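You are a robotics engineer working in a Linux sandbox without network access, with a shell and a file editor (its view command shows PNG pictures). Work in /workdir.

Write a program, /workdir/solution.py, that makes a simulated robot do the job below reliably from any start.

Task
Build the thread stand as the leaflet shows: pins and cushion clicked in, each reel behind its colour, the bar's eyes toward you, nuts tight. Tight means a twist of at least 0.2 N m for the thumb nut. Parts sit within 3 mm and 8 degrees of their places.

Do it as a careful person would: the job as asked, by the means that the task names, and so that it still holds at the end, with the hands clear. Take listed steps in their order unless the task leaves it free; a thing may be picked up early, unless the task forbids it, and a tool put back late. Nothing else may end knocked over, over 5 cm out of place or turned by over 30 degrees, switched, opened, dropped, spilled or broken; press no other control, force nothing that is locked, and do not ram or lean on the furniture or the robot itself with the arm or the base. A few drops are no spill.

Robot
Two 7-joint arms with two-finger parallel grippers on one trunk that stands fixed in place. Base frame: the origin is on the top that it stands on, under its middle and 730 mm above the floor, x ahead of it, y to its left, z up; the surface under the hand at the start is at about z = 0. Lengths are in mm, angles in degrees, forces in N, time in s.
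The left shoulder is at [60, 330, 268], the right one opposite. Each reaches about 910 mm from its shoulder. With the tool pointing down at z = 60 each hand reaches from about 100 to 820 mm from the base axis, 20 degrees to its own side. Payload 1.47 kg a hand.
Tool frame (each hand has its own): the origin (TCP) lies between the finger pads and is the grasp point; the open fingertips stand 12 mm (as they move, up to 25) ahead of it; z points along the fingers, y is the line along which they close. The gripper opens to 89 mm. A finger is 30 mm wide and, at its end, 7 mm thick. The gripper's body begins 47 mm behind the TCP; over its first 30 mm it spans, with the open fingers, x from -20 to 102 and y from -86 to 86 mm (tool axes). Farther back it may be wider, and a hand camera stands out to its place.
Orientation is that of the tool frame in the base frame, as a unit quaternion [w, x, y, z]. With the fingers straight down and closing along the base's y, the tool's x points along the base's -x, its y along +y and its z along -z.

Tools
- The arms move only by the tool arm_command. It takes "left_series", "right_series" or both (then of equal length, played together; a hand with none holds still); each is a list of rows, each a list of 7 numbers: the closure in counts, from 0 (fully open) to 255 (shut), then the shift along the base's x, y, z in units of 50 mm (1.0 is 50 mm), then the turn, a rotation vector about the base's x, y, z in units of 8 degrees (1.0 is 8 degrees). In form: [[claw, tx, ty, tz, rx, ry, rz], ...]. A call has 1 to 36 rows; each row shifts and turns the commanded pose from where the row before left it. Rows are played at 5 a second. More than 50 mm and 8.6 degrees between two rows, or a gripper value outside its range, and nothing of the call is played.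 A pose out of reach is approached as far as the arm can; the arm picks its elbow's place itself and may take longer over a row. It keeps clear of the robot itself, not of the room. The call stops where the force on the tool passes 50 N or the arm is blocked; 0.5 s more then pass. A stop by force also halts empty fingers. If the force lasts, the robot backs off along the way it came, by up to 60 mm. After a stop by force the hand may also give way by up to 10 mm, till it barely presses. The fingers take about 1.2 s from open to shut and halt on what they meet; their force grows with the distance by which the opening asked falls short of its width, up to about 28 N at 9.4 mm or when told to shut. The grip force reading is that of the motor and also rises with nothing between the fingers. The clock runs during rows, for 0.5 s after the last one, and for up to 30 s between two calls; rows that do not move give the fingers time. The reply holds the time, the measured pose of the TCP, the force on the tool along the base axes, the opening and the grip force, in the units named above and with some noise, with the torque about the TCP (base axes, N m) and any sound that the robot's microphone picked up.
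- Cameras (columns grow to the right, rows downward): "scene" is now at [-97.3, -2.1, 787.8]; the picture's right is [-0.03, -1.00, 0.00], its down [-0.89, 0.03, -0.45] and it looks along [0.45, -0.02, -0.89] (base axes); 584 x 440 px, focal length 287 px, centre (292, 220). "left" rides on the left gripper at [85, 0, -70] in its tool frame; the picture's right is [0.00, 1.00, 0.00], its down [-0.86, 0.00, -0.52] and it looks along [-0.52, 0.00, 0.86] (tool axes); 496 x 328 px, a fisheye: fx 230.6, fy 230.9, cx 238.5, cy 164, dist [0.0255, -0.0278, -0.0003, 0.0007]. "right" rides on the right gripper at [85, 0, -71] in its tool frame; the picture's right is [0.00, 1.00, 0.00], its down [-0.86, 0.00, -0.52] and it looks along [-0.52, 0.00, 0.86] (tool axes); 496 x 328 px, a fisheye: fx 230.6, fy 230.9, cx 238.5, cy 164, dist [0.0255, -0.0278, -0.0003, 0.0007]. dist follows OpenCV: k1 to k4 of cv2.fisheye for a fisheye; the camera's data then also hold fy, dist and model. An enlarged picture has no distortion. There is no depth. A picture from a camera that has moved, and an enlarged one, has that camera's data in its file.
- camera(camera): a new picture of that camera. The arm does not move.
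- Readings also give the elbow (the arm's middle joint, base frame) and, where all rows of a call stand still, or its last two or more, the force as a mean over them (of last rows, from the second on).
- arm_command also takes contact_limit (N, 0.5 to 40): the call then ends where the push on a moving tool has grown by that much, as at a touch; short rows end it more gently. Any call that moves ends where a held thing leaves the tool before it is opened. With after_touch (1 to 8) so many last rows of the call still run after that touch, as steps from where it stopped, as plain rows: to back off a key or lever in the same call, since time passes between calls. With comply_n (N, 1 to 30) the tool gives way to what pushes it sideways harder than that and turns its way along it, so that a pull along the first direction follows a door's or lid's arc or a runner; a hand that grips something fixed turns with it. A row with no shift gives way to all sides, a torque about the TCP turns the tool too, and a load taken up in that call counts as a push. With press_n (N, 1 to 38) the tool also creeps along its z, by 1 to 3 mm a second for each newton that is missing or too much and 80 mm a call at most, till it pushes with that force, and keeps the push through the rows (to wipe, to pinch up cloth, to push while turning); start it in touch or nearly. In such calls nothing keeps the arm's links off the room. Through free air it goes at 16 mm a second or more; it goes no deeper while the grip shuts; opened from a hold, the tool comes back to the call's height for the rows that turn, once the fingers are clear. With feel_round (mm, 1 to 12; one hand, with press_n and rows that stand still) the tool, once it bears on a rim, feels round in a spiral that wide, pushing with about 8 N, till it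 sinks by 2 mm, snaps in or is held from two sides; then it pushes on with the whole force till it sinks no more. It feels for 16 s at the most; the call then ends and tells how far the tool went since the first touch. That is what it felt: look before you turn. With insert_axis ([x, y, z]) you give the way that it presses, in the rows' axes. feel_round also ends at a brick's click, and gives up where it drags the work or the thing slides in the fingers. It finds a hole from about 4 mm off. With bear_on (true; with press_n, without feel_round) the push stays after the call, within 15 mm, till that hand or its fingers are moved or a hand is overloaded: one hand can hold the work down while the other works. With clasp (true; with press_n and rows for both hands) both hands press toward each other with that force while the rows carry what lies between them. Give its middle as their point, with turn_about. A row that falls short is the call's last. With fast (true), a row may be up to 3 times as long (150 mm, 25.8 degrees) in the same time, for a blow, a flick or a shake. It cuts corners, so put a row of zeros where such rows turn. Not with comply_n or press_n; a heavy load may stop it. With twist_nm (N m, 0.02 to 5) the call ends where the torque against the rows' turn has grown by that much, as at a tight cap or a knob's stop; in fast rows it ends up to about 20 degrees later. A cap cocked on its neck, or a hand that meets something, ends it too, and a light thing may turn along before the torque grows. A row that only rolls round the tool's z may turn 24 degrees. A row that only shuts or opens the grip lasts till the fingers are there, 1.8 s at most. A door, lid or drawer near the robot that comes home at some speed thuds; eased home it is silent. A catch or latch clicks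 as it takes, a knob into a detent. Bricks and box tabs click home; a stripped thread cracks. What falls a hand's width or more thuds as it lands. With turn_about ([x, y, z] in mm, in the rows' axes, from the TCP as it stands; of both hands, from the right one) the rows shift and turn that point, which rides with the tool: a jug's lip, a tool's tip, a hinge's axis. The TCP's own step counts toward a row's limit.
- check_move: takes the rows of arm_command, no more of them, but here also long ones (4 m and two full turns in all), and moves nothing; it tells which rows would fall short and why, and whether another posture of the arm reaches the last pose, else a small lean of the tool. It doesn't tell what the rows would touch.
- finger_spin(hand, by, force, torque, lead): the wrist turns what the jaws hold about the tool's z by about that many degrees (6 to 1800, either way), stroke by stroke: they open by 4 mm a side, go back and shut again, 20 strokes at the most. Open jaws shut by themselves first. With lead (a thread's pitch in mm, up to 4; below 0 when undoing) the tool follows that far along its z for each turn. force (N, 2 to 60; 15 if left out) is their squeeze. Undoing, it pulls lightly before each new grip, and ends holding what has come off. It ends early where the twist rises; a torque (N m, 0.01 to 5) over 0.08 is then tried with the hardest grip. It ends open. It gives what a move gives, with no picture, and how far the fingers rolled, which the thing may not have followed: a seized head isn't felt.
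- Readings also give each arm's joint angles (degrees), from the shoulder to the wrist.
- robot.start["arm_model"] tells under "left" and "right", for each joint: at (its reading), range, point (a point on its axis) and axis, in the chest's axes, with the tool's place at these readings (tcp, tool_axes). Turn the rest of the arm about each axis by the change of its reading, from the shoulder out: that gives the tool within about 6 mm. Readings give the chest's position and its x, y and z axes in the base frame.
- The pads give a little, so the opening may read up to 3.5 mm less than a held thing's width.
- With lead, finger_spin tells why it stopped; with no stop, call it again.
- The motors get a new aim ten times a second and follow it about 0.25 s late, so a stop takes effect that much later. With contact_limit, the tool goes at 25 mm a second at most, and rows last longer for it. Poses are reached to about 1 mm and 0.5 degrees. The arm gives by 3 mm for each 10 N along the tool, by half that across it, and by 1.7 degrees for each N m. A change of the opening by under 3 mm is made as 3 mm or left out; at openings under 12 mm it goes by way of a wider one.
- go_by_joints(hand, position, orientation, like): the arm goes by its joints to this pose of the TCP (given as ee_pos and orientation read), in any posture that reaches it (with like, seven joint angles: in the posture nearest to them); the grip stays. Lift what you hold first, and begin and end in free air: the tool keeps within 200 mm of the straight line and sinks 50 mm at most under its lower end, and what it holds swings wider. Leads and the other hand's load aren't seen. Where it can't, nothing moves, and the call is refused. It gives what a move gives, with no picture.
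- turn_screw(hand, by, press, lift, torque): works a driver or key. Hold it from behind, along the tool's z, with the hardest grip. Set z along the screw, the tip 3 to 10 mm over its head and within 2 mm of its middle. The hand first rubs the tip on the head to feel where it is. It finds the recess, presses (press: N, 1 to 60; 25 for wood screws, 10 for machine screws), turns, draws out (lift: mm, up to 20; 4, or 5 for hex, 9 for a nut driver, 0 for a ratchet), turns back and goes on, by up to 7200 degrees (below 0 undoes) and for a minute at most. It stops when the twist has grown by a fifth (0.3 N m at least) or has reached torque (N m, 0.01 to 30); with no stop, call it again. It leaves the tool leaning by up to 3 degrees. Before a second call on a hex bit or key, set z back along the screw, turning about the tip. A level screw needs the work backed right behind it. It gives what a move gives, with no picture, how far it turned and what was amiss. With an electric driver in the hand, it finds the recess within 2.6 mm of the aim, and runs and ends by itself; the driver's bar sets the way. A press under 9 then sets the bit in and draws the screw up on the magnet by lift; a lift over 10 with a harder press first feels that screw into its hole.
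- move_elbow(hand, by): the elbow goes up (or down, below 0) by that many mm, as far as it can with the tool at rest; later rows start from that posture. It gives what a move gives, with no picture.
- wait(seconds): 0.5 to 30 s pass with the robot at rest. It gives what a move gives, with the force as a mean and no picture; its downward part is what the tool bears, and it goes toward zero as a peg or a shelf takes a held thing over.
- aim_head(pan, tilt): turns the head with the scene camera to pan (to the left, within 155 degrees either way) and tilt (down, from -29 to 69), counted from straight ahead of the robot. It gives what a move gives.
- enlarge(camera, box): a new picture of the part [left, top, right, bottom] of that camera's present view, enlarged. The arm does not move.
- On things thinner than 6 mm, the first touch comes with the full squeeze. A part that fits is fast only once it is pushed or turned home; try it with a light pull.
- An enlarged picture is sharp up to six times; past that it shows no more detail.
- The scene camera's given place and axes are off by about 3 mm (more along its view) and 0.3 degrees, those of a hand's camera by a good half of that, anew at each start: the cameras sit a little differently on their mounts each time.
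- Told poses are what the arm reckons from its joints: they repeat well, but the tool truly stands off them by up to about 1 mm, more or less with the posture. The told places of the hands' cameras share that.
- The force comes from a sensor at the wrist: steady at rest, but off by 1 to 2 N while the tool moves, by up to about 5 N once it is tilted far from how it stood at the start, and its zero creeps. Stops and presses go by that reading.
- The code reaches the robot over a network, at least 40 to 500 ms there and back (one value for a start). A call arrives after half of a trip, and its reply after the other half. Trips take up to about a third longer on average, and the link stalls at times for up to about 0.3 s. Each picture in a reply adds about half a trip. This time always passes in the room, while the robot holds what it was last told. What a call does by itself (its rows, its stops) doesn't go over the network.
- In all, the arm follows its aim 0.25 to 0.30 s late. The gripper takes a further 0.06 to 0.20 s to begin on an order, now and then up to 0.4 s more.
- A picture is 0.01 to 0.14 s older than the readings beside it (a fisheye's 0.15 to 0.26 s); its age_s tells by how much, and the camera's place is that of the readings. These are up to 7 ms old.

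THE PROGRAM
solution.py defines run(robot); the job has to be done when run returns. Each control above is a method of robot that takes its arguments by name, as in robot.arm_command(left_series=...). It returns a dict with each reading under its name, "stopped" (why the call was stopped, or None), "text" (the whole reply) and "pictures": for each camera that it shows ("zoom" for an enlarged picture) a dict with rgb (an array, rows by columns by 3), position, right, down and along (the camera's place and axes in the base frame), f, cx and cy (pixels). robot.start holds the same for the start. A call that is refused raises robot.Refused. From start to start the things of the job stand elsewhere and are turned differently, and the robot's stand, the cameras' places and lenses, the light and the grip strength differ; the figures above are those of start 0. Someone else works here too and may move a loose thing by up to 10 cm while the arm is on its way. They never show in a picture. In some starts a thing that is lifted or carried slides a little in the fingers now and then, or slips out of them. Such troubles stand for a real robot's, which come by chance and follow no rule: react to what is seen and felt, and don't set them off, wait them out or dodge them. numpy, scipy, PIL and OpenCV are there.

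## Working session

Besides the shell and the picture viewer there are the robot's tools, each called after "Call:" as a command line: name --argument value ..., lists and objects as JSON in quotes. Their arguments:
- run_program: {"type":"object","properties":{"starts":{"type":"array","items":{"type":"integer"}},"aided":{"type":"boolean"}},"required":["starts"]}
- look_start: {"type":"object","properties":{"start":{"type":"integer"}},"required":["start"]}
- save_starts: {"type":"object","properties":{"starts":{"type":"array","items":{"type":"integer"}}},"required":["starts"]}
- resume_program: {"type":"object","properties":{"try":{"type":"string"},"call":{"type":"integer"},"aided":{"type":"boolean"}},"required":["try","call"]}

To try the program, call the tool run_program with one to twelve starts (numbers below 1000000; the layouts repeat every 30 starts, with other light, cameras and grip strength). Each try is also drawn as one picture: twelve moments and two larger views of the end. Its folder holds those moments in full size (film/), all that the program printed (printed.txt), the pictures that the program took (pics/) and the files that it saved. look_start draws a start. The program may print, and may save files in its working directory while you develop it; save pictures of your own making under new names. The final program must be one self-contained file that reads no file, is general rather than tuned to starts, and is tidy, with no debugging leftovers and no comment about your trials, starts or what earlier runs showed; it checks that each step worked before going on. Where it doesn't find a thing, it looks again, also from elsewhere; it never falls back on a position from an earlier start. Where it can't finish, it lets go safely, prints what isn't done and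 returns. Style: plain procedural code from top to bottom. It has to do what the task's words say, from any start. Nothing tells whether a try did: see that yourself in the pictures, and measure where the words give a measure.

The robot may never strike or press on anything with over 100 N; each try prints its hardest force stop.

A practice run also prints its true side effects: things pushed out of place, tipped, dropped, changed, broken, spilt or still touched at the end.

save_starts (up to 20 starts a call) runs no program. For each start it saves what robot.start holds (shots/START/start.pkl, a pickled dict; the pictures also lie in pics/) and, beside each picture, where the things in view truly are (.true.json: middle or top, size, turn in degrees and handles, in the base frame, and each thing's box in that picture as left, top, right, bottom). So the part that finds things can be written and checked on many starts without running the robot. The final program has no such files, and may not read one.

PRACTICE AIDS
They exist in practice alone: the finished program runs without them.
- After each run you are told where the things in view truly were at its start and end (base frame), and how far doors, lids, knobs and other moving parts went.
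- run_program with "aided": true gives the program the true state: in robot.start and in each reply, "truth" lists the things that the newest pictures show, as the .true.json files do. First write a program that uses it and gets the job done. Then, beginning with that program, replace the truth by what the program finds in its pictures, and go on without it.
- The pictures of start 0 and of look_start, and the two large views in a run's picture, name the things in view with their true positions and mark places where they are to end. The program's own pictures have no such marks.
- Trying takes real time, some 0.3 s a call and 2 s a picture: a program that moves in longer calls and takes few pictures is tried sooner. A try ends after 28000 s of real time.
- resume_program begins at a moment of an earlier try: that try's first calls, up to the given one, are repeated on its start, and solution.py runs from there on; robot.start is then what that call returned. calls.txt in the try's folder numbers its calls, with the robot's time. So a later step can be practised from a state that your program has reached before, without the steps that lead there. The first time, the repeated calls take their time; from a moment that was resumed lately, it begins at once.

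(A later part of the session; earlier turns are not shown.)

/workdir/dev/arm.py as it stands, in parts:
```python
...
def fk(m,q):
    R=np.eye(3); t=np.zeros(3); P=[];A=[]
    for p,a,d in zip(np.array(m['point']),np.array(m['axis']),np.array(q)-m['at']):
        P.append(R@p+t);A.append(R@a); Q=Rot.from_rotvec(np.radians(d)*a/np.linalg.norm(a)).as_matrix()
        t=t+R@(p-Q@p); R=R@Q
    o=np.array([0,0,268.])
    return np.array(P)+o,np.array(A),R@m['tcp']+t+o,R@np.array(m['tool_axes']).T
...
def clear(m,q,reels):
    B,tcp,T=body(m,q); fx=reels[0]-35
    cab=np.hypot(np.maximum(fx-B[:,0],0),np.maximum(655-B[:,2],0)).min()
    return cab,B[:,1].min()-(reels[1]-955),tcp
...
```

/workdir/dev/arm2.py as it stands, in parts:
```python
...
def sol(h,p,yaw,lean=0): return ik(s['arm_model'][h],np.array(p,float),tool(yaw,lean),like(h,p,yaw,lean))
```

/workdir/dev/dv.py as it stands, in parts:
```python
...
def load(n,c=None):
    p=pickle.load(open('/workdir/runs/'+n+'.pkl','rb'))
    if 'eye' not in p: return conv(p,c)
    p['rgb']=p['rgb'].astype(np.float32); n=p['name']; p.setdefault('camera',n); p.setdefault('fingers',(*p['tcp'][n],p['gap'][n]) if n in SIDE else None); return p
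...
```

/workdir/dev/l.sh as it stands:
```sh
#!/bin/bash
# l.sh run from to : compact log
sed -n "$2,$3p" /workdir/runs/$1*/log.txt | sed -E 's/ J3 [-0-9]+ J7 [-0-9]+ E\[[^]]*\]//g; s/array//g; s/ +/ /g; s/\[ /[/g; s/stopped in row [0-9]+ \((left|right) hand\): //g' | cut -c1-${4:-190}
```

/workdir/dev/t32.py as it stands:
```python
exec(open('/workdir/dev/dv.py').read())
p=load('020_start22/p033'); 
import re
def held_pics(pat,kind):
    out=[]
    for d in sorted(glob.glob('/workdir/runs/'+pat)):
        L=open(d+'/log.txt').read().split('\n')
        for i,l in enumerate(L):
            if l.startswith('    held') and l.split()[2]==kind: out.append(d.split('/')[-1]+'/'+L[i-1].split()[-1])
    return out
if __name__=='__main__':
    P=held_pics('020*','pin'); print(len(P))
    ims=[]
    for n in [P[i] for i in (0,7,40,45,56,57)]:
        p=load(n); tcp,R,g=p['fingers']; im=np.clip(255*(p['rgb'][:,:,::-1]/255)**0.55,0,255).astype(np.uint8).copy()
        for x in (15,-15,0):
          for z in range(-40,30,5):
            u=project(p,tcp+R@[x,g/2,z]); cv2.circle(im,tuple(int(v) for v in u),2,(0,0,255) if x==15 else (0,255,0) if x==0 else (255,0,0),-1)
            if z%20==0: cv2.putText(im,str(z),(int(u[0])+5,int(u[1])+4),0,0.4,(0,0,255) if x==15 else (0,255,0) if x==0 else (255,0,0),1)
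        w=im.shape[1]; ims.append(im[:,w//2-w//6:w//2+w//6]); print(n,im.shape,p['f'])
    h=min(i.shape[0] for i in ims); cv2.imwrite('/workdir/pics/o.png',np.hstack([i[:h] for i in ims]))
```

```bash
cd /workdir; ls runs | tail -15; ls dev; cat dev/t43.py; cat dev/t36.py; nproc; free -g
```

```text
018_start0
018_start16
019_start0
019_start16
019_start22
019_start28
020_start0
020_start12
020_start16
020_start19
020_start22
020_start24
020_start28
020_start7
021_start16
arm.py
arm2.py
cal.pkl
cal0.pkl
dv.py
e1.py
e10.py
e2.py
e20.py
e3.py
e4.py
e5.py
e6.py
e7.py
e8.py
e9.py
ed.py
ins.py
l.sh
lib0.py
m1.py
m2.py
m3.py
m4.py
mk.sh
mont.py
s.sh
shapes.py
t30.py
t31.py
t32.py
t33.py
t34.py
t35.py
t36.py
t37.py
t38.py
t39.py
t40.py
t41.py
t42.py
t43.py
trace.py
tune.py
vt.py
wrap.py
x1.py
exec(open('/workdir/dev/dv.py').read())
NAME={'pin':'reel pin','reel':'cotton reel','cushion':'pin cushion','thimble':'thimble','nut':'thumb nut','bar':'guide bar'}
def surveys(run):
    L=open(f'/workdir/runs/{run}/log.txt').read().split('\n'); out=[]; done=0
    for i,l in enumerate(L):
        if l.startswith('=== fill True'): done+=1
        if ' enl survey right' in l: out.append((int(l.split()[-1][1:]),done))
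    return out
def setup(run,n,done):
    pics=[load(f'{run}/p{i:03d}') for i in range(n-4,n+1)]
    state.update(base=pics[-1]['base'],missed=[])
    seats[:]=[{'kind':k,'at':at,'done':False} for k,part in PARTS.items() for at in part['seats']]
    for s in seats[:done]: s['done']=True
    return pics
if __name__=='__main__':
  kind=sys.argv[1]
  for run in sys.argv[2:]:
    S=surveys(run)
    for n,done in [S[0],S[-1]][:len(S)]:
        pics=setup(run,n,done); T=sum([truth(p,NAME[kind]) for p in pics[2:]],[]); o=f'{run[4:]} {n} d{done}'
        for poses in resting_poses(kind):
            t0=time.time()
            F=[fit_resting(p,kind,pl,rot,0,(3,2)) for p in pics for pl,rot in search(p,kind,poses,*TABLE,2,9)]
            F=sorted(filter(plausible,F),key=lambda f:-f['score'])
            good=lambda f: any(np.linalg.norm((f['place']-t[0])[:2])<12 for t in T)
            o+=f" || {time.time()-t0:.0f}s "+' '.join(f"{'*' if good(f) else ''}{f['score']:.2f}{f['camera'][0]}"+('' if good(f) or k>1 else str(f['place'][:2].astype(int))) for k,f in enumerate(F[:6]))
        print(o,T[0][2] if T else None)
__name__='x'; exec(open('/workdir/dev/t32.py').read())
def fingers_y(p):
    tcp,R,g=p['fingers']; keep=SHAPES['fingers']
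    SHAPES['fingers']={'wire': np.vstack([line((15,s*(y+g/2),lo),(15,s*(y+g/2),hi),1) for s in (-1,1) for y,lo,hi in ((6.5,7,23),(11.8,-14,5))])}
    f=max((fit([dict(p,fingers=None)],'fingers',tcp+R[:,1]*y,R,[0,2,0,0,0,0],R,(6,3,2)) for y in (-2,-1,0,1,2)),key=lambda f:f['score']); SHAPES['fingers']=keep
    return ((f['place']-tcp)@R)[1],f['score']
NAME={'pin':'reel pin','reel':'cotton reel','cushion':'pin cushion','thimble':'thimble','nut':'thumb nut','bar':'guide bar'}
kind=sys.argv[1]
for run in sys.argv[2:]:
    P=held_pics(run,kind)
    if not P: continue
    pics=[load(n) for n in P]; ys=np.array([fingers_y(p) for p in pics]); fy=np.median(ys[:,0]); print(run,'fingers',round(fy,2),'sd',ys[:,0].std().round(2),'min sc',ys[:,1].min().round(2))
    for n,p in zip(P,pics):
        tcp,R,g=p['fingers']; p['fingers']=(tcp+R[:,1]*fy,R,g)
        T=truth(p,NAME[kind]); T=min(T,key=lambda t:np.linalg.norm(t[0]-tcp)) if T else (tcp,0,0)
        lean=np.degrees(np.arctan2(R[2,0],-R[2,2])); r0=tool_rot(0,lean)
        off=((PARTS[kind]['grip']-TIP)*-UP+r0@[-0.3*lean,0,TIP])@r0+[0,fy,0]; turn=r0.T
        if kind=='bar': turn=R.T@spin(T[1]*UP)
        t0=time.time()
        st=fit([p],kind,tcp+R@off,R@turn,[1,.2,1,0,.2,.3*(kind=='bar')],R,(16,10,6,4,3,2)); mv=held_in(p,kind,off,turn)
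        use=mv['score']>max(.42,st['score']+.07); tl=lambda f: np.degrees(np.arctan2((R.T@f['rot'])[0,2],-(R.T@f['rot'])[2,2]))-lean
        b=mv if use else st; e=(b['place']-T[0])@R
        print(f"  {n[-4:]} T{((T[0]-tcp)@R).round(1)} t{T[2]} st {st['score']:.2f} mv {mv['score']:.2f} t{tl(mv):.0f} {'MOVED' if use else ''} err {e.round(1)} {'!!!' if np.abs(e).max()>2.2 else ''}".replace('  ',' ').replace('[ ','['), end=' |' if int(n[-3:])%4<2 else '\n')
    print()
2
               total        used        free      shared  buff/cache   available
Mem:               3           0           3           0           0           3
Swap:              0           0           0
```

View /workdir/start0/pics/000_scene.png

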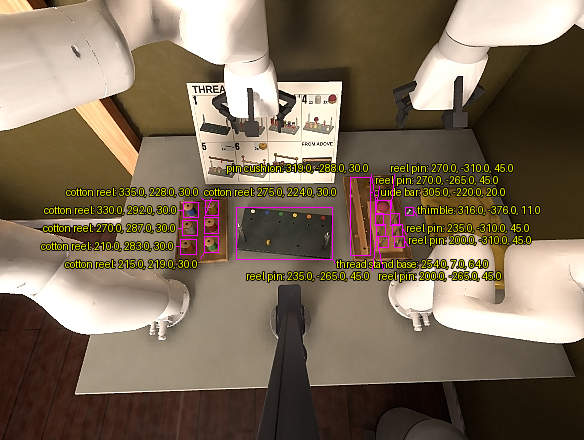

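```bash
cd /workdir; dev/s.sh '020*'; for s in 7 12 19 24 28; do echo "== $s"; grep -E "slide_base|find_base|REFUSED" runs/020_start$s/log.txt | head -34 | sed -E 's/ J3 [-0-9]+ J7 [-0-9]+ E\[[^]]*\]//g; s/array//g; s/ +/ /g; s/\[ /[/g; s/stopped in row [0-9]+ \((left|right) hand\): //g; s/<face_base//; s/<prepare_base//; s/ d\[[^]]*\]//g' | grep -vE "set_gap|rise<" | cut -c1-200 | head -16; done
```

```text
020_start0 pi@102 pi@131 pi@152 pi@194[p] pi@220[h] pi@242 re@265 re@285 re@307 re@328 re@349 re@372 th@397 cu@419 ba!FAIL@477[ss] 
020_start7  XXXXXXXX
020_start12 pi!FAIL@356[RRRRuRRRRuRRRRuRRRRuRRRRuRRRRuRRRRuRRRRu] 
020_start16 pi@148[bbMbhhhhuhhh] pi!FAIL@541[iHsshhhhuhhhiuhhiHpuNuu] 
020_start19 pi@131[hhh] pi@157[h] pi@178 pi@209[hh] pi@232 pi@268[hhh] re@290 re@310 re@335[h] re@357 re@378 re@399 th@479[ppU] cu!FAIL@598[Hp] 
020_start22 pi@83 pi@109[h] pi@130 pi@152 pi@174 pi@197 re@219 re@241 re@261 re@280 re@303 re@325 th@348 cu@371 ba@393 nu@425[b] nu@452 
020_start24 pi@107[hh] pi@133[h] pi@158[h] pi@181 pi@204 pi@300[Nphhhhu] re@322 re@344 re@366 re@387 re@409 re@429[R] th!FAIL@564[ppppp] 
020_start28 pi@101 pi@128[Rh] pi@150 pi@172 pi@195 pi@219 re@241 re@263 re@284 re@306 re@341[p] re@427[ppppp] th@450 cu@473 ba!FAIL@533[ss] 
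== 7
 find_base True [269.7 7.5 0. ] T [(([269., 9., 64.]), 86.0, 0)]
 10 25.4 go_ travel<slide_base | l [235.3 125.2 204.5] y176 g45.6 F[0.5 0.2 -0.8] 
 12 28.6 go_ travel<slide_base | r [220.1 -104.3 204.5] y-4 g44.4 F[0.3 -0.1 -0.1] 
 14 33.9 arm slide_base | l [234.7 125.2 92.7] y176 g45.6 F[0.2 0.2 0. ] | r [220.2 -105. 92.3] y-4 g44.4 F[0.2 0. -0.4] 
 16 39.8 arm slide_base | l [341.8 105.4 92.3] y125 g0.0 F[-0.1 0.4 -0.3] | r [151. -29.4 90.5] y-56 g12.8 F[-0.1 -0.9 0.9] the held thing left the tool 
 18 43.3 arm slide_base | l [341.1 105.3 205.2] y125 g44.8 F[0.1 0.1 0. ] | r [150.9 -29.3 205.3] y-56 g45.6 F[-0.1 0.4 -0.3] 
 find_base True [264.5 17.8 -0.1] T [(([264., 20., 64.]), 46.0, 0)]
 25 54.9 go_ travel<slide_base | l [313.3 130.1 205.1] y136 g44.8 F[-0.2 -0.4 0. ] 
 27 58.3 go_ travel<slide_base | r [154.2 -36.3 204.9] y-44 g45.6 F[0.4 0.4 0. ] 
 29 63.6 arm slide_base | l [313.6 130. 91.7] y136 g44.8 F[-0.2 -0.3 0. ] | r [154.8 -37. 92. ] y-44 g45.6 F[0.2 0.5 0.2] 
 31 69.2 arm slide_base | l [374.9 58.4 92. ] y96 g0.0 F[0.1 0.1 -0.1] | r [143.4 30.5 88.8] y-85 g12.8 F[-0.5 0.4 -0.2] the held thing left the tool 
 33 72.8 arm slide_base | l [374.9 58.3 205.1] y96 g45.2 F[0.1 -0.1 -0.2] | r [143.2 30. 204.9] y-85 g45.6 F[0. 0.3 0. ] 
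 find_base True [266.6 18.5 0.1] T [(([266., 20., 64.]), 18.0, 0)]
 40 84.2 go_ travel<slide_base | l [144. 22.9 205.4] y108 g45.2 F[0. 0. 0.1] 
 42 87.2 go_ travel<slide_base | r [414.9 -24.8 230. ] y-76 g45.6 F[-0.5 -1.3 -0.4] stopped (right hand): the arm was blocked ['the right forearm leant on something, up to 82 N']
 43 87.8 arm slide_base | l [144.4 23.4 166.2] y108 g45.2 F[-0.1 0.1 0.1] | r [411.1 -17.5 228.9] y-76 g45.6 F[-0.2 0.1 -0.1] the arm was blocked ['the right forearm leant on something, up to 15 N']
== 12
 find_base True [349.4 137.4 -0.1] T [(([356., 138., 64.]), -22.0, 0)]
 9 21.1 go_ travel<slide_base | l [257.9 219.1 205. ] y-112 g44.8 F[0.1 -0.3 0.1] 
 11 25.9 go_ travel<slide_base | r [472.9 132.5 205.3] y-112 g44.5 F[-0.1 -0.1 -0.1] 
 13 32.4 arm slide_base | l [258.3 218.6 91.7] y-112 g44.8 F[-0.5 -0.1 0.1] | r [470.7 135.6 91.6] y-112 g44.5 F[0. 0.2 -0.3] 
 15 40.1 arm slide_base | l [402.5 263.1 92.1] y-180 g12.8 F[-9.6 2.7 6.9] | r [409.2 33.4 91.8] y180 g12.8 F[7.7 0.8 -0.3] 
 17 44.5 arm slide_base | l [406.1 262.7 205.1] y-180 g44.8 F[-0.1 0.1 0.3] | r [405. 34.4 204.7] y-180 g44.8 F[0.1 0.2 -0.2] 
 find_base True [359.4 145.9 0.1] T [(([367., 147., 64.]), -87.0, 0)]
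 find_base True [367. 146.1 0. ] T [(([367., 147., 64.]), -87.0, 0)]
REFUSED go_by_joints travel<bring<place_part it found no way there; nothing moved
REFUSED go_by_joints travel<bring<place_part it found no way there; nothing moved
REFUSED go_by_joints travel<bring<place_part it found no way there; nothing moved
REFUSED go_by_joints travel<bring<place_part it found no way there; nothing moved
 find_base True [366.9 146.1 0. ] T [(([367., 147., 64.]), -87.0, 0)]
REFUSED go_by_joints travel<bring<place_part it found no way there; nothing moved
REFUSED go_by_joints travel<bring<place_part it found no way there; nothing moved
REFUSED go_by_joints travel<bring<place_part it found no way there; nothing moved
== 19
 find_base True [317.3 -11.4 -0.2] T [(([315., -9., 64.]), 169.0, 0)]
 9 21.0 go_ travel<slide_base | l [423.3 -72.2 204.6] y80 g45.2 F[0. -0.1 -0.1] 
 11 25.4 go_ travel<slide_base | r [196.6 -31.7 204.9] y-100 g45.2 F[0.1 0.1 0. ] 
 13 30.6 arm slide_base | l [422. -75. 92.2] y79 g45.2 F[-0.1 0. 0.3] | r [196.6 -32.7 91.6] y-101 g45.2 F[0.4 -0.2 0.2] 
 15 37.2 arm slide_base | l [434.2 -5.7 91.1] y130 g12.8 F[4.2 -4.1 0.2] | r [254.4 -148.2 91.9] y-50 g12.8 F[-5.7 5.8 0.6] 
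 17 41.1 arm slide_base | l [432.5 -3.7 205.3] y130 g44.8 F[-0.1 -0.2 -0.1] | r [256.4 -150.3 205. ] y-50 g44.8 F[0.1 0.2 0. ] 
 find_base True [319. -43.2 -0.3] T [(([316., -41., 64.]), -142.0, 0)]
 24 53.2 go_ travel<slide_base | l [436. -5. 205.8] y128 g44.8 F[0.2 -0.1 0.2] 
 26 58.7 go_ travel<slide_base | r [254.2 -147.3 204.9] y128 g44.8 F[0.3 -0.1 0.1] 
 28 64.7 arm slide_base | l [434.8 -5.9 91.3] y128 g44.8 F[0.1 0. 0.1] | r [254.2 -147.5 92.1] y128 g44.8 F[0.1 0. 0.3] 
 30 70.5 arm slide_base | l [365.8 70.2 91.2] y180 g12.8 F[7.8 -0.2 0.2] | r [358.1 -159.3 91.4] y-180 g12.8 F[-9.6 -1.2 4.7] 
 32 74.4 arm slide_base | l [361.2 70.5 204.3] y-180 g44.8 F[0.1 0. 0. ] | r [362.2 -158.8 205.3] y-180 g44.8 F[0.2 0.1 0.4] 
 find_base True [319.5 -44.6 -0.5] T [(([317., -43., 64.]), -93.0, 0)]
 find_base True [316.8 -43.1 -0. ] T [(([317., -43., 64.]), -93.0, 0)]
 find_base True [316.8 -43.1 0. ] T [(([317., -43., 64.]), -93.0, 0)]
 find_base True [316.8 -43.1 0. ] T [(([317., -43., 64.]), -93.0, 0)]
== 24
 find_base True [290.5 -83.7 0.8] T [(([284., -83., 64.]), -20.0, 0)]
 10 28.2 go_ travel<slide_base | l [196.7 -5.4 204.6] y-110 g45.2 F[-0.1 0.1 0.1] 
 12 31.6 go_ travel<slide_base | r [413. -82.9 205.1] y-110 g44.8 F[-0.2 -0.2 0. ] 
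 14 36.9 arm slide_base | l [196.3 -5.5 93.8] y-110 g45.2 F[-0.1 0.1 0.1] | r [412.8 -83. 92.7] y-110 g44.8 F[0. -0.2 0.3] 
 16 44.6 arm slide_base | l [327.4 49.7 92.6] y180 g12.8 F[-9.1 2.8 4.7] | r [335.9 -180.3 92.5] y180 g12.8 F[8.1 -0.9 0.2] 
 18 48.5 arm slide_base | l [331.5 49. 205.6] y180 g44.8 F[0.1 0. 0. ] | r [332.4 -180.7 204.7] y180 g44.8 F[0.3 -0.1 -0.2] 
 find_base True [294.6 -67.9 0.7] T [(([288., -67., 64.]), -87.0, 0)]
 find_base True [288.4 -67.4 -0. ] T [(([288., -67., 64.]), -87.0, 0)]
 find_base True [288.4 -67.5 -0. ] T [(([288., -67., 64.]), -87.0, 0)]
 find_base True [288.4 -67.4 -0. ] T [(([288., -67., 64.]), -87.0, 0)]
REFUSED go_by_joints travel<bring<place_part it found no way there; nothing moved
 find_base True [288.4 -67.5 -0. ] T [(([288., -67., 64.]), -87.0, 0)]
 find_base True [288.4 -67.5 -0. ] T [(([288., -67., 64.]), -87.0, 0)]
 find_base True [288.4 -67.5 -0. ] T [(([288., -67., 64.]), -87.0, 0)]
 find_base True [288.4 -67.5 -0.1] T [(([288., -67., 64.]), -87.0, 0)]
 find_base True [288.4 -67.5 -0. ] T [(([288., -67., 64.]), -87.0, 0)]
== 28
 find_base True [360.2 155. 0.1] T [(([364., 155., 64.]), 17.0, 0)]
 9 15.9 go_ travel<slide_base | l [237.8 161.4 205.4] y107 g44.9 F[-0.1 -0.3 0. ] 
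 11 20.3 go_ travel<slide_base | r [458.3 229.4 204.9] y-73 g44.9 F[-0.1 -0.4 0.4] 
 13 25.6 arm slide_base | l [237.9 162.5 91.9] y107 g44.9 F[-0.3 -0.3 0.3] | r [457.7 228. 91.8] y-73 g44.9 F[-0.3 -0.4 0.2] 
 15 32.5 arm slide_base | l [321.4 235.1 91.1] y53 g12.9 F[-3.7 -6.5 -0.1] | r [507.5 100.7 92.1] y-127 g12.9 F[3. 4.8 0.3] 
 17 36.4 arm slide_base | l [323. 236.9 204.6] y53 g44.9 F[0. -0.7 -0.2] | r [507.3 98.4 205.7] y-127 g44.9 F[-0.2 -0.4 0.1] 
 find_base True [387.7 134.3 0. ] T [(([392., 135., 64.]), -34.0, 0)]
 24 49.1 go_ travel<slide_base | l [316.9 234.1 204.8] y-125 g44.9 F[0.1 -0.3 -0.1] 
 26 53.6 go_ travel<slide_base | r [506.2 102.2 204.5] y-125 g44.9 F[-0.2 -0.4 -0.1] 
 28 59.7 arm slide_base | l [316.6 235. 92. ] y-125 g44.9 F[-0.3 0. 0.5] | r [505.8 104.1 92.8] y-125 g44.9 F[-0.2 -0.5 0.2] 
 30 66.4 arm slide_base | l [410. 225.1 91.6] y180 g12.9 F[-9.7 -0.6 5.3] | r [417.3 -4. 93.1] y180 g12.9 F[6.8 1.4 0.4] 
 32 70.4 arm slide_base | l [414.7 224.8 205.6] y-180 g44.9 F[-0.7 0. 0. ] | r [413.9 -4.1 205.9] y180 g44.9 F[-0.2 -0.4 0.1] 
 find_base True [369.7 108.1 0.3] T [(([374., 108., 64.]), -86.0, 0)]
 find_base True [374.7 108.3 -0. ] T [(([374., 108., 64.]), -86.0, 0)]
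REFUSED go_by_joints travel<bring<place_part it found no way there; nothing moved
 find_base True [374.8 108.3 -0. ] T [(([374., 108., 64.]), -86.0, 0)]
```

```bash
cd /workdir; cat dev/arm.py dev/arm2.py; ls shots | head -40 | tr '\n' ' '; python - <<'P'
import json,glob
for s in range(30):
    f=glob.glob(f'/workdir/shots/{s}/pics/*scene.true.json') or glob.glob(f'/workdir/shots/{s}/*scene.true.json')
    T=json.load(open(f[0])); T=T['things'] if isinstance(T,dict) else T
    b=[t for t in T if t['name']=='thread stand base']; bar=[t for t in T if t['name']=='guide bar']; r=[t['centre'] for t in T if t['name']=='cotton reel']
    print(s, b and (b[0]['centre'][:2], b[0]['yaw']), bar and (bar[0]['centre'][:2], bar[0]['yaw']), r and min(c[1] for c in r), end=' | ' if s%2==0 else '\n')
P
```

```text
import pickle,numpy as np,json,glob
from scipy.spatial.transform import Rotation as Rot
from scipy.optimize import least_squares
np.set_printoptions(precision=0,suppress=True,linewidth=200)
def fk(m,q):
    R=np.eye(3); t=np.zeros(3); P=[];A=[]
    for p,a,d in zip(np.array(m['point']),np.array(m['axis']),np.array(q)-m['at']):
        P.append(R@p+t);A.append(R@a); Q=Rot.from_rotvec(np.radians(d)*a/np.linalg.norm(a)).as_matrix()
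        t=t+R@(p-Q@p); R=R@Q
    o=np.array([0,0,268.])
    return np.array(P)+o,np.array(A),R@m['tcp']+t+o,R@np.array(m['tool_axes']).T
def body(m,q):
    P,A,tcp,T=fk(m,q); w=P[4]; corner=w+342.5*A[4]*np.sign(A[4]@(P[3]-w))
    return np.vstack([np.linspace(corner,w,12),np.linspace(P[3],corner,3),np.linspace(P[1],P[3],5),[w+(P[6]-w)*[1,1,0]]]),tcp,T
def clear(m,q,reels):
    B,tcp,T=body(m,q); fx=reels[0]-35
    cab=np.hypot(np.maximum(fx-B[:,0],0),np.maximum(655-B[:,2],0)).min()
    return cab,B[:,1].min()-(reels[1]-955),tcp
def tool(yaw,lean=0): return Rot.from_euler('z',yaw,degrees=True).as_matrix()@np.diag([-1.,1,-1])@Rot.from_euler('y',lean,degrees=True).as_matrix()
def ik(m,p,R,like):
    def f(q):
        _,_,tcp,T=fk(m,q); return np.r_[tcp-p,Rot.from_matrix(T@R.T).as_rotvec()*200,(q-like)*0.01]
    return least_squares(f,np.array(like,float)).x
def start(i):
    s=pickle.load(open(f'/workdir/shots/{i}/start.pkl','rb'))
    T=json.load(open(glob.glob(f'/workdir/shots/{i}/pics/*scene*.true.json')[0]))['things']
    return s,(np.mean([x['centre'] for x in T if 'cotton' in x['name']],0)[:2]/50).round(1)*50
import sys; sys.path.insert(0,'/workdir/dev')
from arm import *
s,reels=start(7); print(reels)
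def like(h,p,yaw,lean=0):
    S=1 if h=='left' else -1; R=tool(yaw,lean); w=np.array(p)-240*R[:,2]; way=w[:2]-[60,330*S]; r=np.hypot(*way); hd=np.degrees(np.arctan2(way[1],way[0]))
    return np.array([-S*hd,0.19*r-89,0,184-0.17*r,0,75,(S*(yaw-hd))%360-180])
def sol(h,p,yaw,lean=0): return ik(s['arm_model'][h],np.array(p,float),tool(yaw,lean),like(h,p,yaw,lean))
0 1 10 11 12 13 14 15 16 17 18 19 2 20 21 22 23 24 25 26 27 28 29 3 4 5 6 7 8 9 0 ([254.0, 7.0], 82.0) ([305.0, -220.0], 0.0) 219.0 | 1 ([305.0, 6.0], 161.0) ([355.0, -270.0], 0.0) 173.0
2 ([355.0, -73.0], 174.0) ([405.0, -270.0], 0.0) 173.0 | 3 ([353.0, 80.0], -11.0) ([405.0, -170.0], 0.0) 275.0
4 ([296.0, -31.0], -175.0) ([355.0, -270.0], 0.0) 173.0 | 5 ([362.0, -4.0], -103.0) ([405.0, -220.0], 0.0) 223.0
6 ([332.0, -5.0], -174.0) ([405.0, -220.0], 0.0) 223.0 | 7 ([269.0, 9.0], 86.0) ([305.0, -220.0], 0.0) 223.0
8 ([338.0, -121.0], 0.0) ([405.0, -270.0], 0.0) 173.0 | 9 ([338.0, 119.0], -23.0) ([405.0, -120.0], 0.0) 323.0
10 ([328.0, -57.0], -16.0) ([405.0, -220.0], 0.0) 223.0 | 11 ([276.0, -11.0], -170.0) ([355.0, -270.0], 0.0) 173.0
12 ([356.0, 138.0], -22.0) ([405.0, -120.0], 0.0) 323.0 | 13 ([302.0, -38.0], -149.0) ([355.0, -220.0], 0.0) 223.0
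14 ([248.0, 16.0], 160.0) ([305.0, -220.0], 0.0) 223.0 | 15 ([283.0, -3.0], 94.0) ([305.0, -220.0], 0.0) 223.0
16 ([352.0, 6.0], -98.0) ([405.0, -220.0], 0.0) 223.0 | 17 ([330.0, 118.0], 18.0) ([405.0, -120.0], 0.0) 311.0
18 ([417.0, -3.0], -102.0) ([405.0, -220.0], 0.0) 223.0 | 19 ([315.0, -9.0], 169.0) ([355.0, -270.0], 0.0) 173.0
20 ([251.0, 23.0], 92.0) ([305.0, -220.0], 0.0) 220.0 | 21 ([334.0, -101.0], 163.0) ([405.0, -270.0], 0.0) 173.0
22 ([346.0, -6.0], -138.0) ([411.0, -205.0], -10.0) 223.0 | 23 ([288.0, -64.0], 122.0) ([355.0, -270.0], 0.0) 176.0
24 ([284.0, -83.0], -20.0) ([355.0, -270.0], 0.0) 173.0 | 25 ([336.0, -29.0], -153.0) ([405.0, -220.0], 0.0) 223.0
26 ([343.0, -3.0], -126.0) ([405.0, -220.0], 0.0) 223.0 | 27 ([315.0, -10.0], -159.0) ([355.0, -270.0], 0.0) 167.0
28 ([364.0, 155.0], 17.0) ([405.0, -120.0], 0.0) 323.0 | 29 ([324.0, -62.0], 156.0) ([405.0, -270.0], 0.0) 173.0
```

```bash
cd /workdir; cat > dev/t44.py <<'P'
exec(open('/workdir/dev/arm2.py').read())
m=s['arm_model']['right']; print(np.array(m['range']).tolist())
for z in (60,92,150,205):
  o=[]
  for d in (600,620,640,660,680,700,720):
    a=np.radians(60); p=np.array([60+d*np.cos(a),-330+d*np.sin(a),z]); q=sol('right',p,180); _,_,tcp,T=fk(m,q); o.append(f"{d}: e{np.linalg.norm(tcp-p):.0f} J4 {q[3]:.0f} J6 {q[5]:.0f}")
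  print(z,o)
P
python dev/t44.py; dev/l.sh 020_start12 48 75 220; grep -n "go_ travel<slide_base" runs/020_start28/log.txt | head -2
```

```text
[275. 255.]
[[-175.0, 175.0], [-116.0, 118.0], [-175.0, 175.0], [-3.0, 181.0], [-175.0, 175.0], [-95.0, 178.0], [-175.0, 175.0]]
60 ['600: e0 J4 95 J6 49', '620: e0 J4 89 J6 51', '640: e0 J4 82 J6 54', '660: e0 J4 74 J6 58', '680: e0 J4 65 J6 62', '700: e0 J4 54 J6 67', '720: e0 J4 35 J6 75']
92 ['600: e0 J4 94 J6 53', '620: e0 J4 88 J6 55', '640: e0 J4 81 J6 58', '660: e0 J4 73 J6 61', '680: e0 J4 64 J6 65', '700: e0 J4 52 J6 70', '720: e0 J4 29 J6 81']
150 ['600: e0 J4 91 J6 60', '620: e0 J4 84 J6 63', '640: e0 J4 77 J6 66', '660: e0 J4 69 J6 69', '680: e0 J4 59 J6 73', '700: e0 J4 45 J6 79', '720: e3 J4 23 J6 87']
205 ['600: e0 J4 85 J6 68', '620: e0 J4 79 J6 71', '640: e0 J4 71 J6 73', '660: e0 J4 62 J6 77', '680: e0 J4 50 J6 82', '700: e1 J4 23 J6 93', '720: e8 J4 23 J6 90']
 40 87.5 arm travel<calibrate | r [341.2 145.1 84.9] d[-0.6 -0.1 -0.1] y3 g44.8 F[-0.2 0.3 -0.2] 
 41 87.5 enl calibrate<prepare_base right p012 
 42 89.8 arm rise<travel | r [341. 145. 184.4] d[-0.8 -0.2 -0.6] y3 g44.8 F[0.2 0.4 -0.1] 
 43 92.7 go_ travel<calibrate<prepare_base | r [321.3 164.4 184.9] d[-20.5 19.2 -0.1] y-87 g44.8 F[0.1 0.3 0. ] 
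 44 92.7 enl calibrate<prepare_base right p013 
 45 96.0 go_ travel<calibrate<prepare_base | r [277.1 141.6 185. ] d[-44.2 -22.8 0.1] y-178 g44.8 F[0.2 0.1 0.3] 
 46 96.0 enl calibrate<prepare_base right p014 
 47 98.7 go_ travel<calibrate<prepare_base | r [323.3 124.2 184.5] d[46.2 -17.4 -0.5] y113 g44.8 F[-0.3 0.2 -0.3] 
 48 98.7 enl calibrate<prepare_base right p015 
 49 100.7 arm rise<travel | r [323.1 124. 205.5] d[-0.2 -0.2 0.5] y113 g44.8 F[-0.1 0.4 -0.3] 
 50 106.0 go_ travel<park<calibrate | r [330.5 -364.9 230.3] d[7.2 -489.1 25.3] y-90 g44.8 F[0. 0.5 -0.2] 
 base_in base [365.8 146.3 1. ] tilt 0.2 yaw -87.5 sc 0.94 T [(([367., 147., 64.]), -87.0, 0)]
 base_in base [365.9 146.4 1.1] tilt 0.3 yaw -87.5 sc 0.89 T [(([367., 147., 64.]), -87.0, 0)]
 base_in base [367.1 147.1 0.9] tilt 0.3 yaw -87.4 sc 0.96 T [(([367., 147., 64.]), -87.0, 0)]
 base_in base [368.2 146.6 1.1] tilt 0.2 yaw -87.4 sc 0.98 T [(([367., 147., 64.]), -87.0, 0)]
 base_in base [367.1 145.5 0.8] tilt 0.0 yaw -87.4 sc 0.95 T [(([367., 147., 64.]), -87.0, 0)]
 mount right True [0.05, -0.02, 1.49, -0.07, -0.08, 0.23] [367. 146.1 0. ]
 51 106.0 enl calibrate<prepare_base scene p016 
 base_in base [358.4 145.7 1.6] tilt 0.5 yaw -87.4 sc 0.78 T [(([367., 147., 64.]), -87.0, 0)]
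 mount scene True [-1.12, 0.85, 5.61, 0.42, 0.17, 0.25] [367. 146.1 0. ]
 52 106.0 enl prepare_base scene p017 
 53 106.0 enl table_pictures<survey scene p018 
 54 106.0 enl table_pictures<survey scene p019 
 55 106.0 enl table_pictures<survey scene p020 
 find_base True [367. 146.1 0. ] T [(([367., 147., 64.]), -87.0, 0)]
 56 106.0 enl survey left p021 
 57 106.0 enl survey right p022 
 58 106.0 enl find_parts<survey scene p023 
10:  9   15.9 go_ travel<slide_base | l [237.8 161.4 205.4] d[ -92.4 -204.   -24.6] y107 g44.9 F[-0.1 -0.3  0. ] J3 -5 J7 -26 E[-54 469 505]  
12: 11   20.3 go_ travel<slide_base | r [458.3 229.4 204.9] d[128.5 594.2 -25.1] y-73 g44.9 F[-0.1 -0.4  0.4] J3 3 J7 -52 E[ 214 -118  409]  
```

```bash
cd /workdir; n=$(grep -n REFUSED runs/020_start12/log.txt | head -1 | cut -d: -f1); sed -n "$((n-9)),$((n+8))p" runs/020_start12/log.txt | cut -c1-230; grep -h -B3 REFUSED runs/020_start24/log.txt runs/020_start28/log.txt | cut -c1-200; grep -i -m3 "refus" runs/020_start12/calls.txt | cut -c1-400; head -70 runs/020_start12/calls.txt | tail -5 | cut -c1-300
```

```text
 80  182.3 arm travel<look_closely | r [ 300.  -166.   128.3] d[ 0.2 -0.5  0.6] y-138 g17.6 F[-0.1  0.9 -0.1] J3 -10 J7 -2 E[   1 -401  551]  
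 81  182.3 enl look_closely<pick right p043  
    near pin [ 299.6 -165.4   44.3] tilt 0.0 yaw 0.0 sc 0.80 r [0.05, 0.02] was [ 299.8 -165.5   44. ] 0.75 T (array([ 300., -165.,   45.]), 0.0, 0)
 82  184.5 arm pick | r [ 299.4 -165.6  116. ] d[-0.2 -0.2 -0. ] y-138 g17.6 F[-0.1  0.4 -0.2] J3 -11 J7 -2 E[   8 -395  554]  
 83  188.5 arm pick | r [ 299.1 -165.9   48.5] d[-0.5 -0.5  0.2] y-138 g17.6 F[ 0.1  0.5 -0.2] J3 -12 J7 -4 E[  58 -346  565]  
 84  190.6 arm set_gap<pick | r [ 299.1 -165.9   48.5] d[-0.5 -0.5  0.2] y-138 g6.1 F[ 0.   0.6 -0.1] J3 -12 J7 -4 E[  58 -346  565]  
 85  192.4 arm pick | r [ 299.4 -165.5   61.8] d[-0.2 -0.1 -0.5] y-138 g6.1 F[-0.1  0.6 -0.4] J3 -11 J7 -3 E[  47 -357  564]  
    pick True pin
 86  194.5 arm rise<travel | r [ 299.2 -165.8  205.3] d[-0.4 -0.4  0.3] y-138 g6.1 F[-0.1  0.8 -0.3] J3 -9 J7 -2 E[ -26 -427  536]  
REFUSED go_by_joints travel<bring<place_part it found no way there; nothing moved
REFUSED go_by_joints travel<bring<place_part it found no way there; nothing moved
REFUSED go_by_joints travel<bring<place_part it found no way there; nothing moved
REFUSED go_by_joints travel<bring<place_part it found no way there; nothing moved
 87  197.1 go_ travel<put_back | r [ 299.2 -165.8  205.3] d[-0.4 -0.4  0.3] y-138 g6.1 F[ 0.2  0.9 -0.3] J3 -9 J7 -2 E[ -26 -427  536]  
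 88  198.9 arm travel | r [ 299.3 -166.6   87.9] d[ 0.2 -0.7 -0.6] y-138 g6.1 F[ 0.   0.7 -0.2] J3 -11 J7 -3 E[  26 -377  560]  
 89  201.7 arm put_back<place_part | r [ 299.7 -166.3   48.4] d[ 0.6 -0.4  1.9] y-138 g6.1 F[0.  0.6 0.4] J3 -12 J7 -4 E[  59 -346  565] stopped in row 4 (right hand): touch 
 90  203.6 arm set_gap<put_back<place_part | r [ 299.7 -166.3   48.4] d[0. 0. 0.] y-138 g16.8 F[ 0.1  0.8 -0.2] J3 -12 J7 -4 E[  59 -346  565]  
 91  205.6 arm rise<travel | r [ 299.2 -166.2  204.2] d[-0.5  0.1 -0.8] y-138 g16.8 F[ 0.1  0.6 -0.5] J3 -8 J7 -3 E[ -29 -422  537]  
418  794.6 arm pick | l [323.4 236.6  63.2] d[-0.5 -0.5  0.3] y168 g28.4 F[-0.3  0.3 -0.4] J3 15 J7 2 E[ 15 322 562]  
    pick True reel
419  796.5 arm rise<travel | l [323.4 236.3 204.9] d[-0.5 -0.8 -0.1] y168 g28.4 F[-0.5  0.2 -0.3] J3 11 J7 1 E[-82 339 529]  
REFUSED go_by_joints travel<bring<place_part it found no way there; nothing moved
--
112  208.4 arm pick | r [ 301.5 -165.9   62.2] d[ 0.5 -0.4 -0.3] y-180 g6.0 F[ 0.2 -0.5 -0.3] J3 17 J7 28 E[  27 -325  564]  
    pick True pin
113  210.3 arm rise<travel | r [ 300.8 -166.6  205.1] d[-0.2 -1.1  0.1] y-180 g6.0 F[ 0.2 -0.1 -0.1] J3 13 J7 26 E[ -67 -363  535]  
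REFUSED go_by_joints travel<bring<place_part it found no way there; nothing moved
66 139.0 s enlarge
67 139.6 s enlarge
68 140.2 s enlarge
69 140.8 s enlarge
70 141.5 s enlarge
```

```bash
cd /workdir; cat > dev/t44.py <<'P'
exec(open('/workdir/dev/arm2.py').read())
def path_clear(h,a,b,reels):
    m=s['arm_model'][h]; qa,qb=sol(h,*a),sol(h,*b); C=[clear(m,qa+(qb-qa)*t,reels) for t in np.linspace(0,1,12)]
    return round(min(c[0] for c in C)), round(C[-1][0]), round(min(c[2][2] for c in C))
rest=((330,-365,230),-90,0)
print('failed case',path_clear('right',rest,((388,12,205),-72,0),(275,254)))
for reels,spot in (((275,254),(245,0)),((275,254),(270,10)),((325,204),(284,-52)),((325,204),(315,-10)),((375,355),(330,97)),((375,355),(364,155)),((375,254),(417,0))):
  for z in (92,167,205):
    o=[]
    for lean in (0,12,-12):
        r=[]
        for a in (-45,-20,0,20):
            p=(spot[0]+122*np.cos(np.radians(a)),spot[1]+122*np.sin(np.radians(a)),z)
            r.append(path_clear('right',rest,(p,180+a,lean),reels)[:2])
        o.append(f"L{lean} {min(x[0] for x in r)}/{min(x[1] for x in r)}")
    print(reels,spot,z,o)
P
python dev/t44.py
```

```text
[275. 255.]
failed case (92, 93, 205)
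(275, 254) (245, 0) 92 ['L0 92/93', 'L12 103/105', 'L-12 79/79']
(275, 254) (245, 0) 167 ['L0 99/102', 'L12 117/119', 'L-12 82/86']
(275, 254) (245, 0) 205 ['L0 95/100', 'L12 115/119', 'L-12 77/84']
(275, 254) (270, 10) 92 ['L0 84/85', 'L12 95/96', 'L-12 72/76']
(275, 254) (270, 10) 167 ['L0 90/93', 'L12 106/108', 'L-12 75/78']
(275, 254) (270, 10) 205 ['L0 86/91', 'L12 105/109', 'L-12 71/77']
(325, 204) (284, -52) 92 ['L0 125/125', 'L12 138/138', 'L-12 106/106']
(325, 204) (284, -52) 167 ['L0 128/129', 'L12 151/152', 'L-12 107/110']
(325, 204) (284, -52) 205 ['L0 121/124', 'L12 146/149', 'L-12 100/104']
(325, 204) (315, -10) 92 ['L0 110/110', 'L12 124/124', 'L-12 98/98']
(325, 204) (315, -10) 167 ['L0 111/115', 'L12 130/133', 'L-12 94/100']
(325, 204) (315, -10) 205 ['L0 104/110', 'L12 125/130', 'L-12 86/95']
(375, 355) (330, 97) 92 ['L0 125/151', 'L12 141/167', 'L-12 107/136']
(375, 355) (330, 97) 167 ['L0 113/145', 'L12 132/161', 'L-12 93/132']
(375, 355) (330, 97) 205 ['L0 102/136', 'L12 124/153', 'L-12 83/123']
(375, 355) (364, 155) 92 ['L0 103/150', 'L12 120/166', 'L-12 77/136']
(375, 355) (364, 155) 167 ['L0 89/145', 'L12 108/157', 'L-12 63/134']
(375, 355) (364, 155) 205 ['L0 77/135', 'L12 101/147', 'L-12 58/126']
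(375, 254) (417, 0) 92 ['L0 118/124', 'L12 133/136', 'L-12 103/118']
(375, 254) (417, 0) 167 ['L0 107/121', 'L12 127/134', 'L-12 90/114']
(375, 254) (417, 0) 205 ['L0 98/113', 'L12 119/127', 'L-12 79/107']
```

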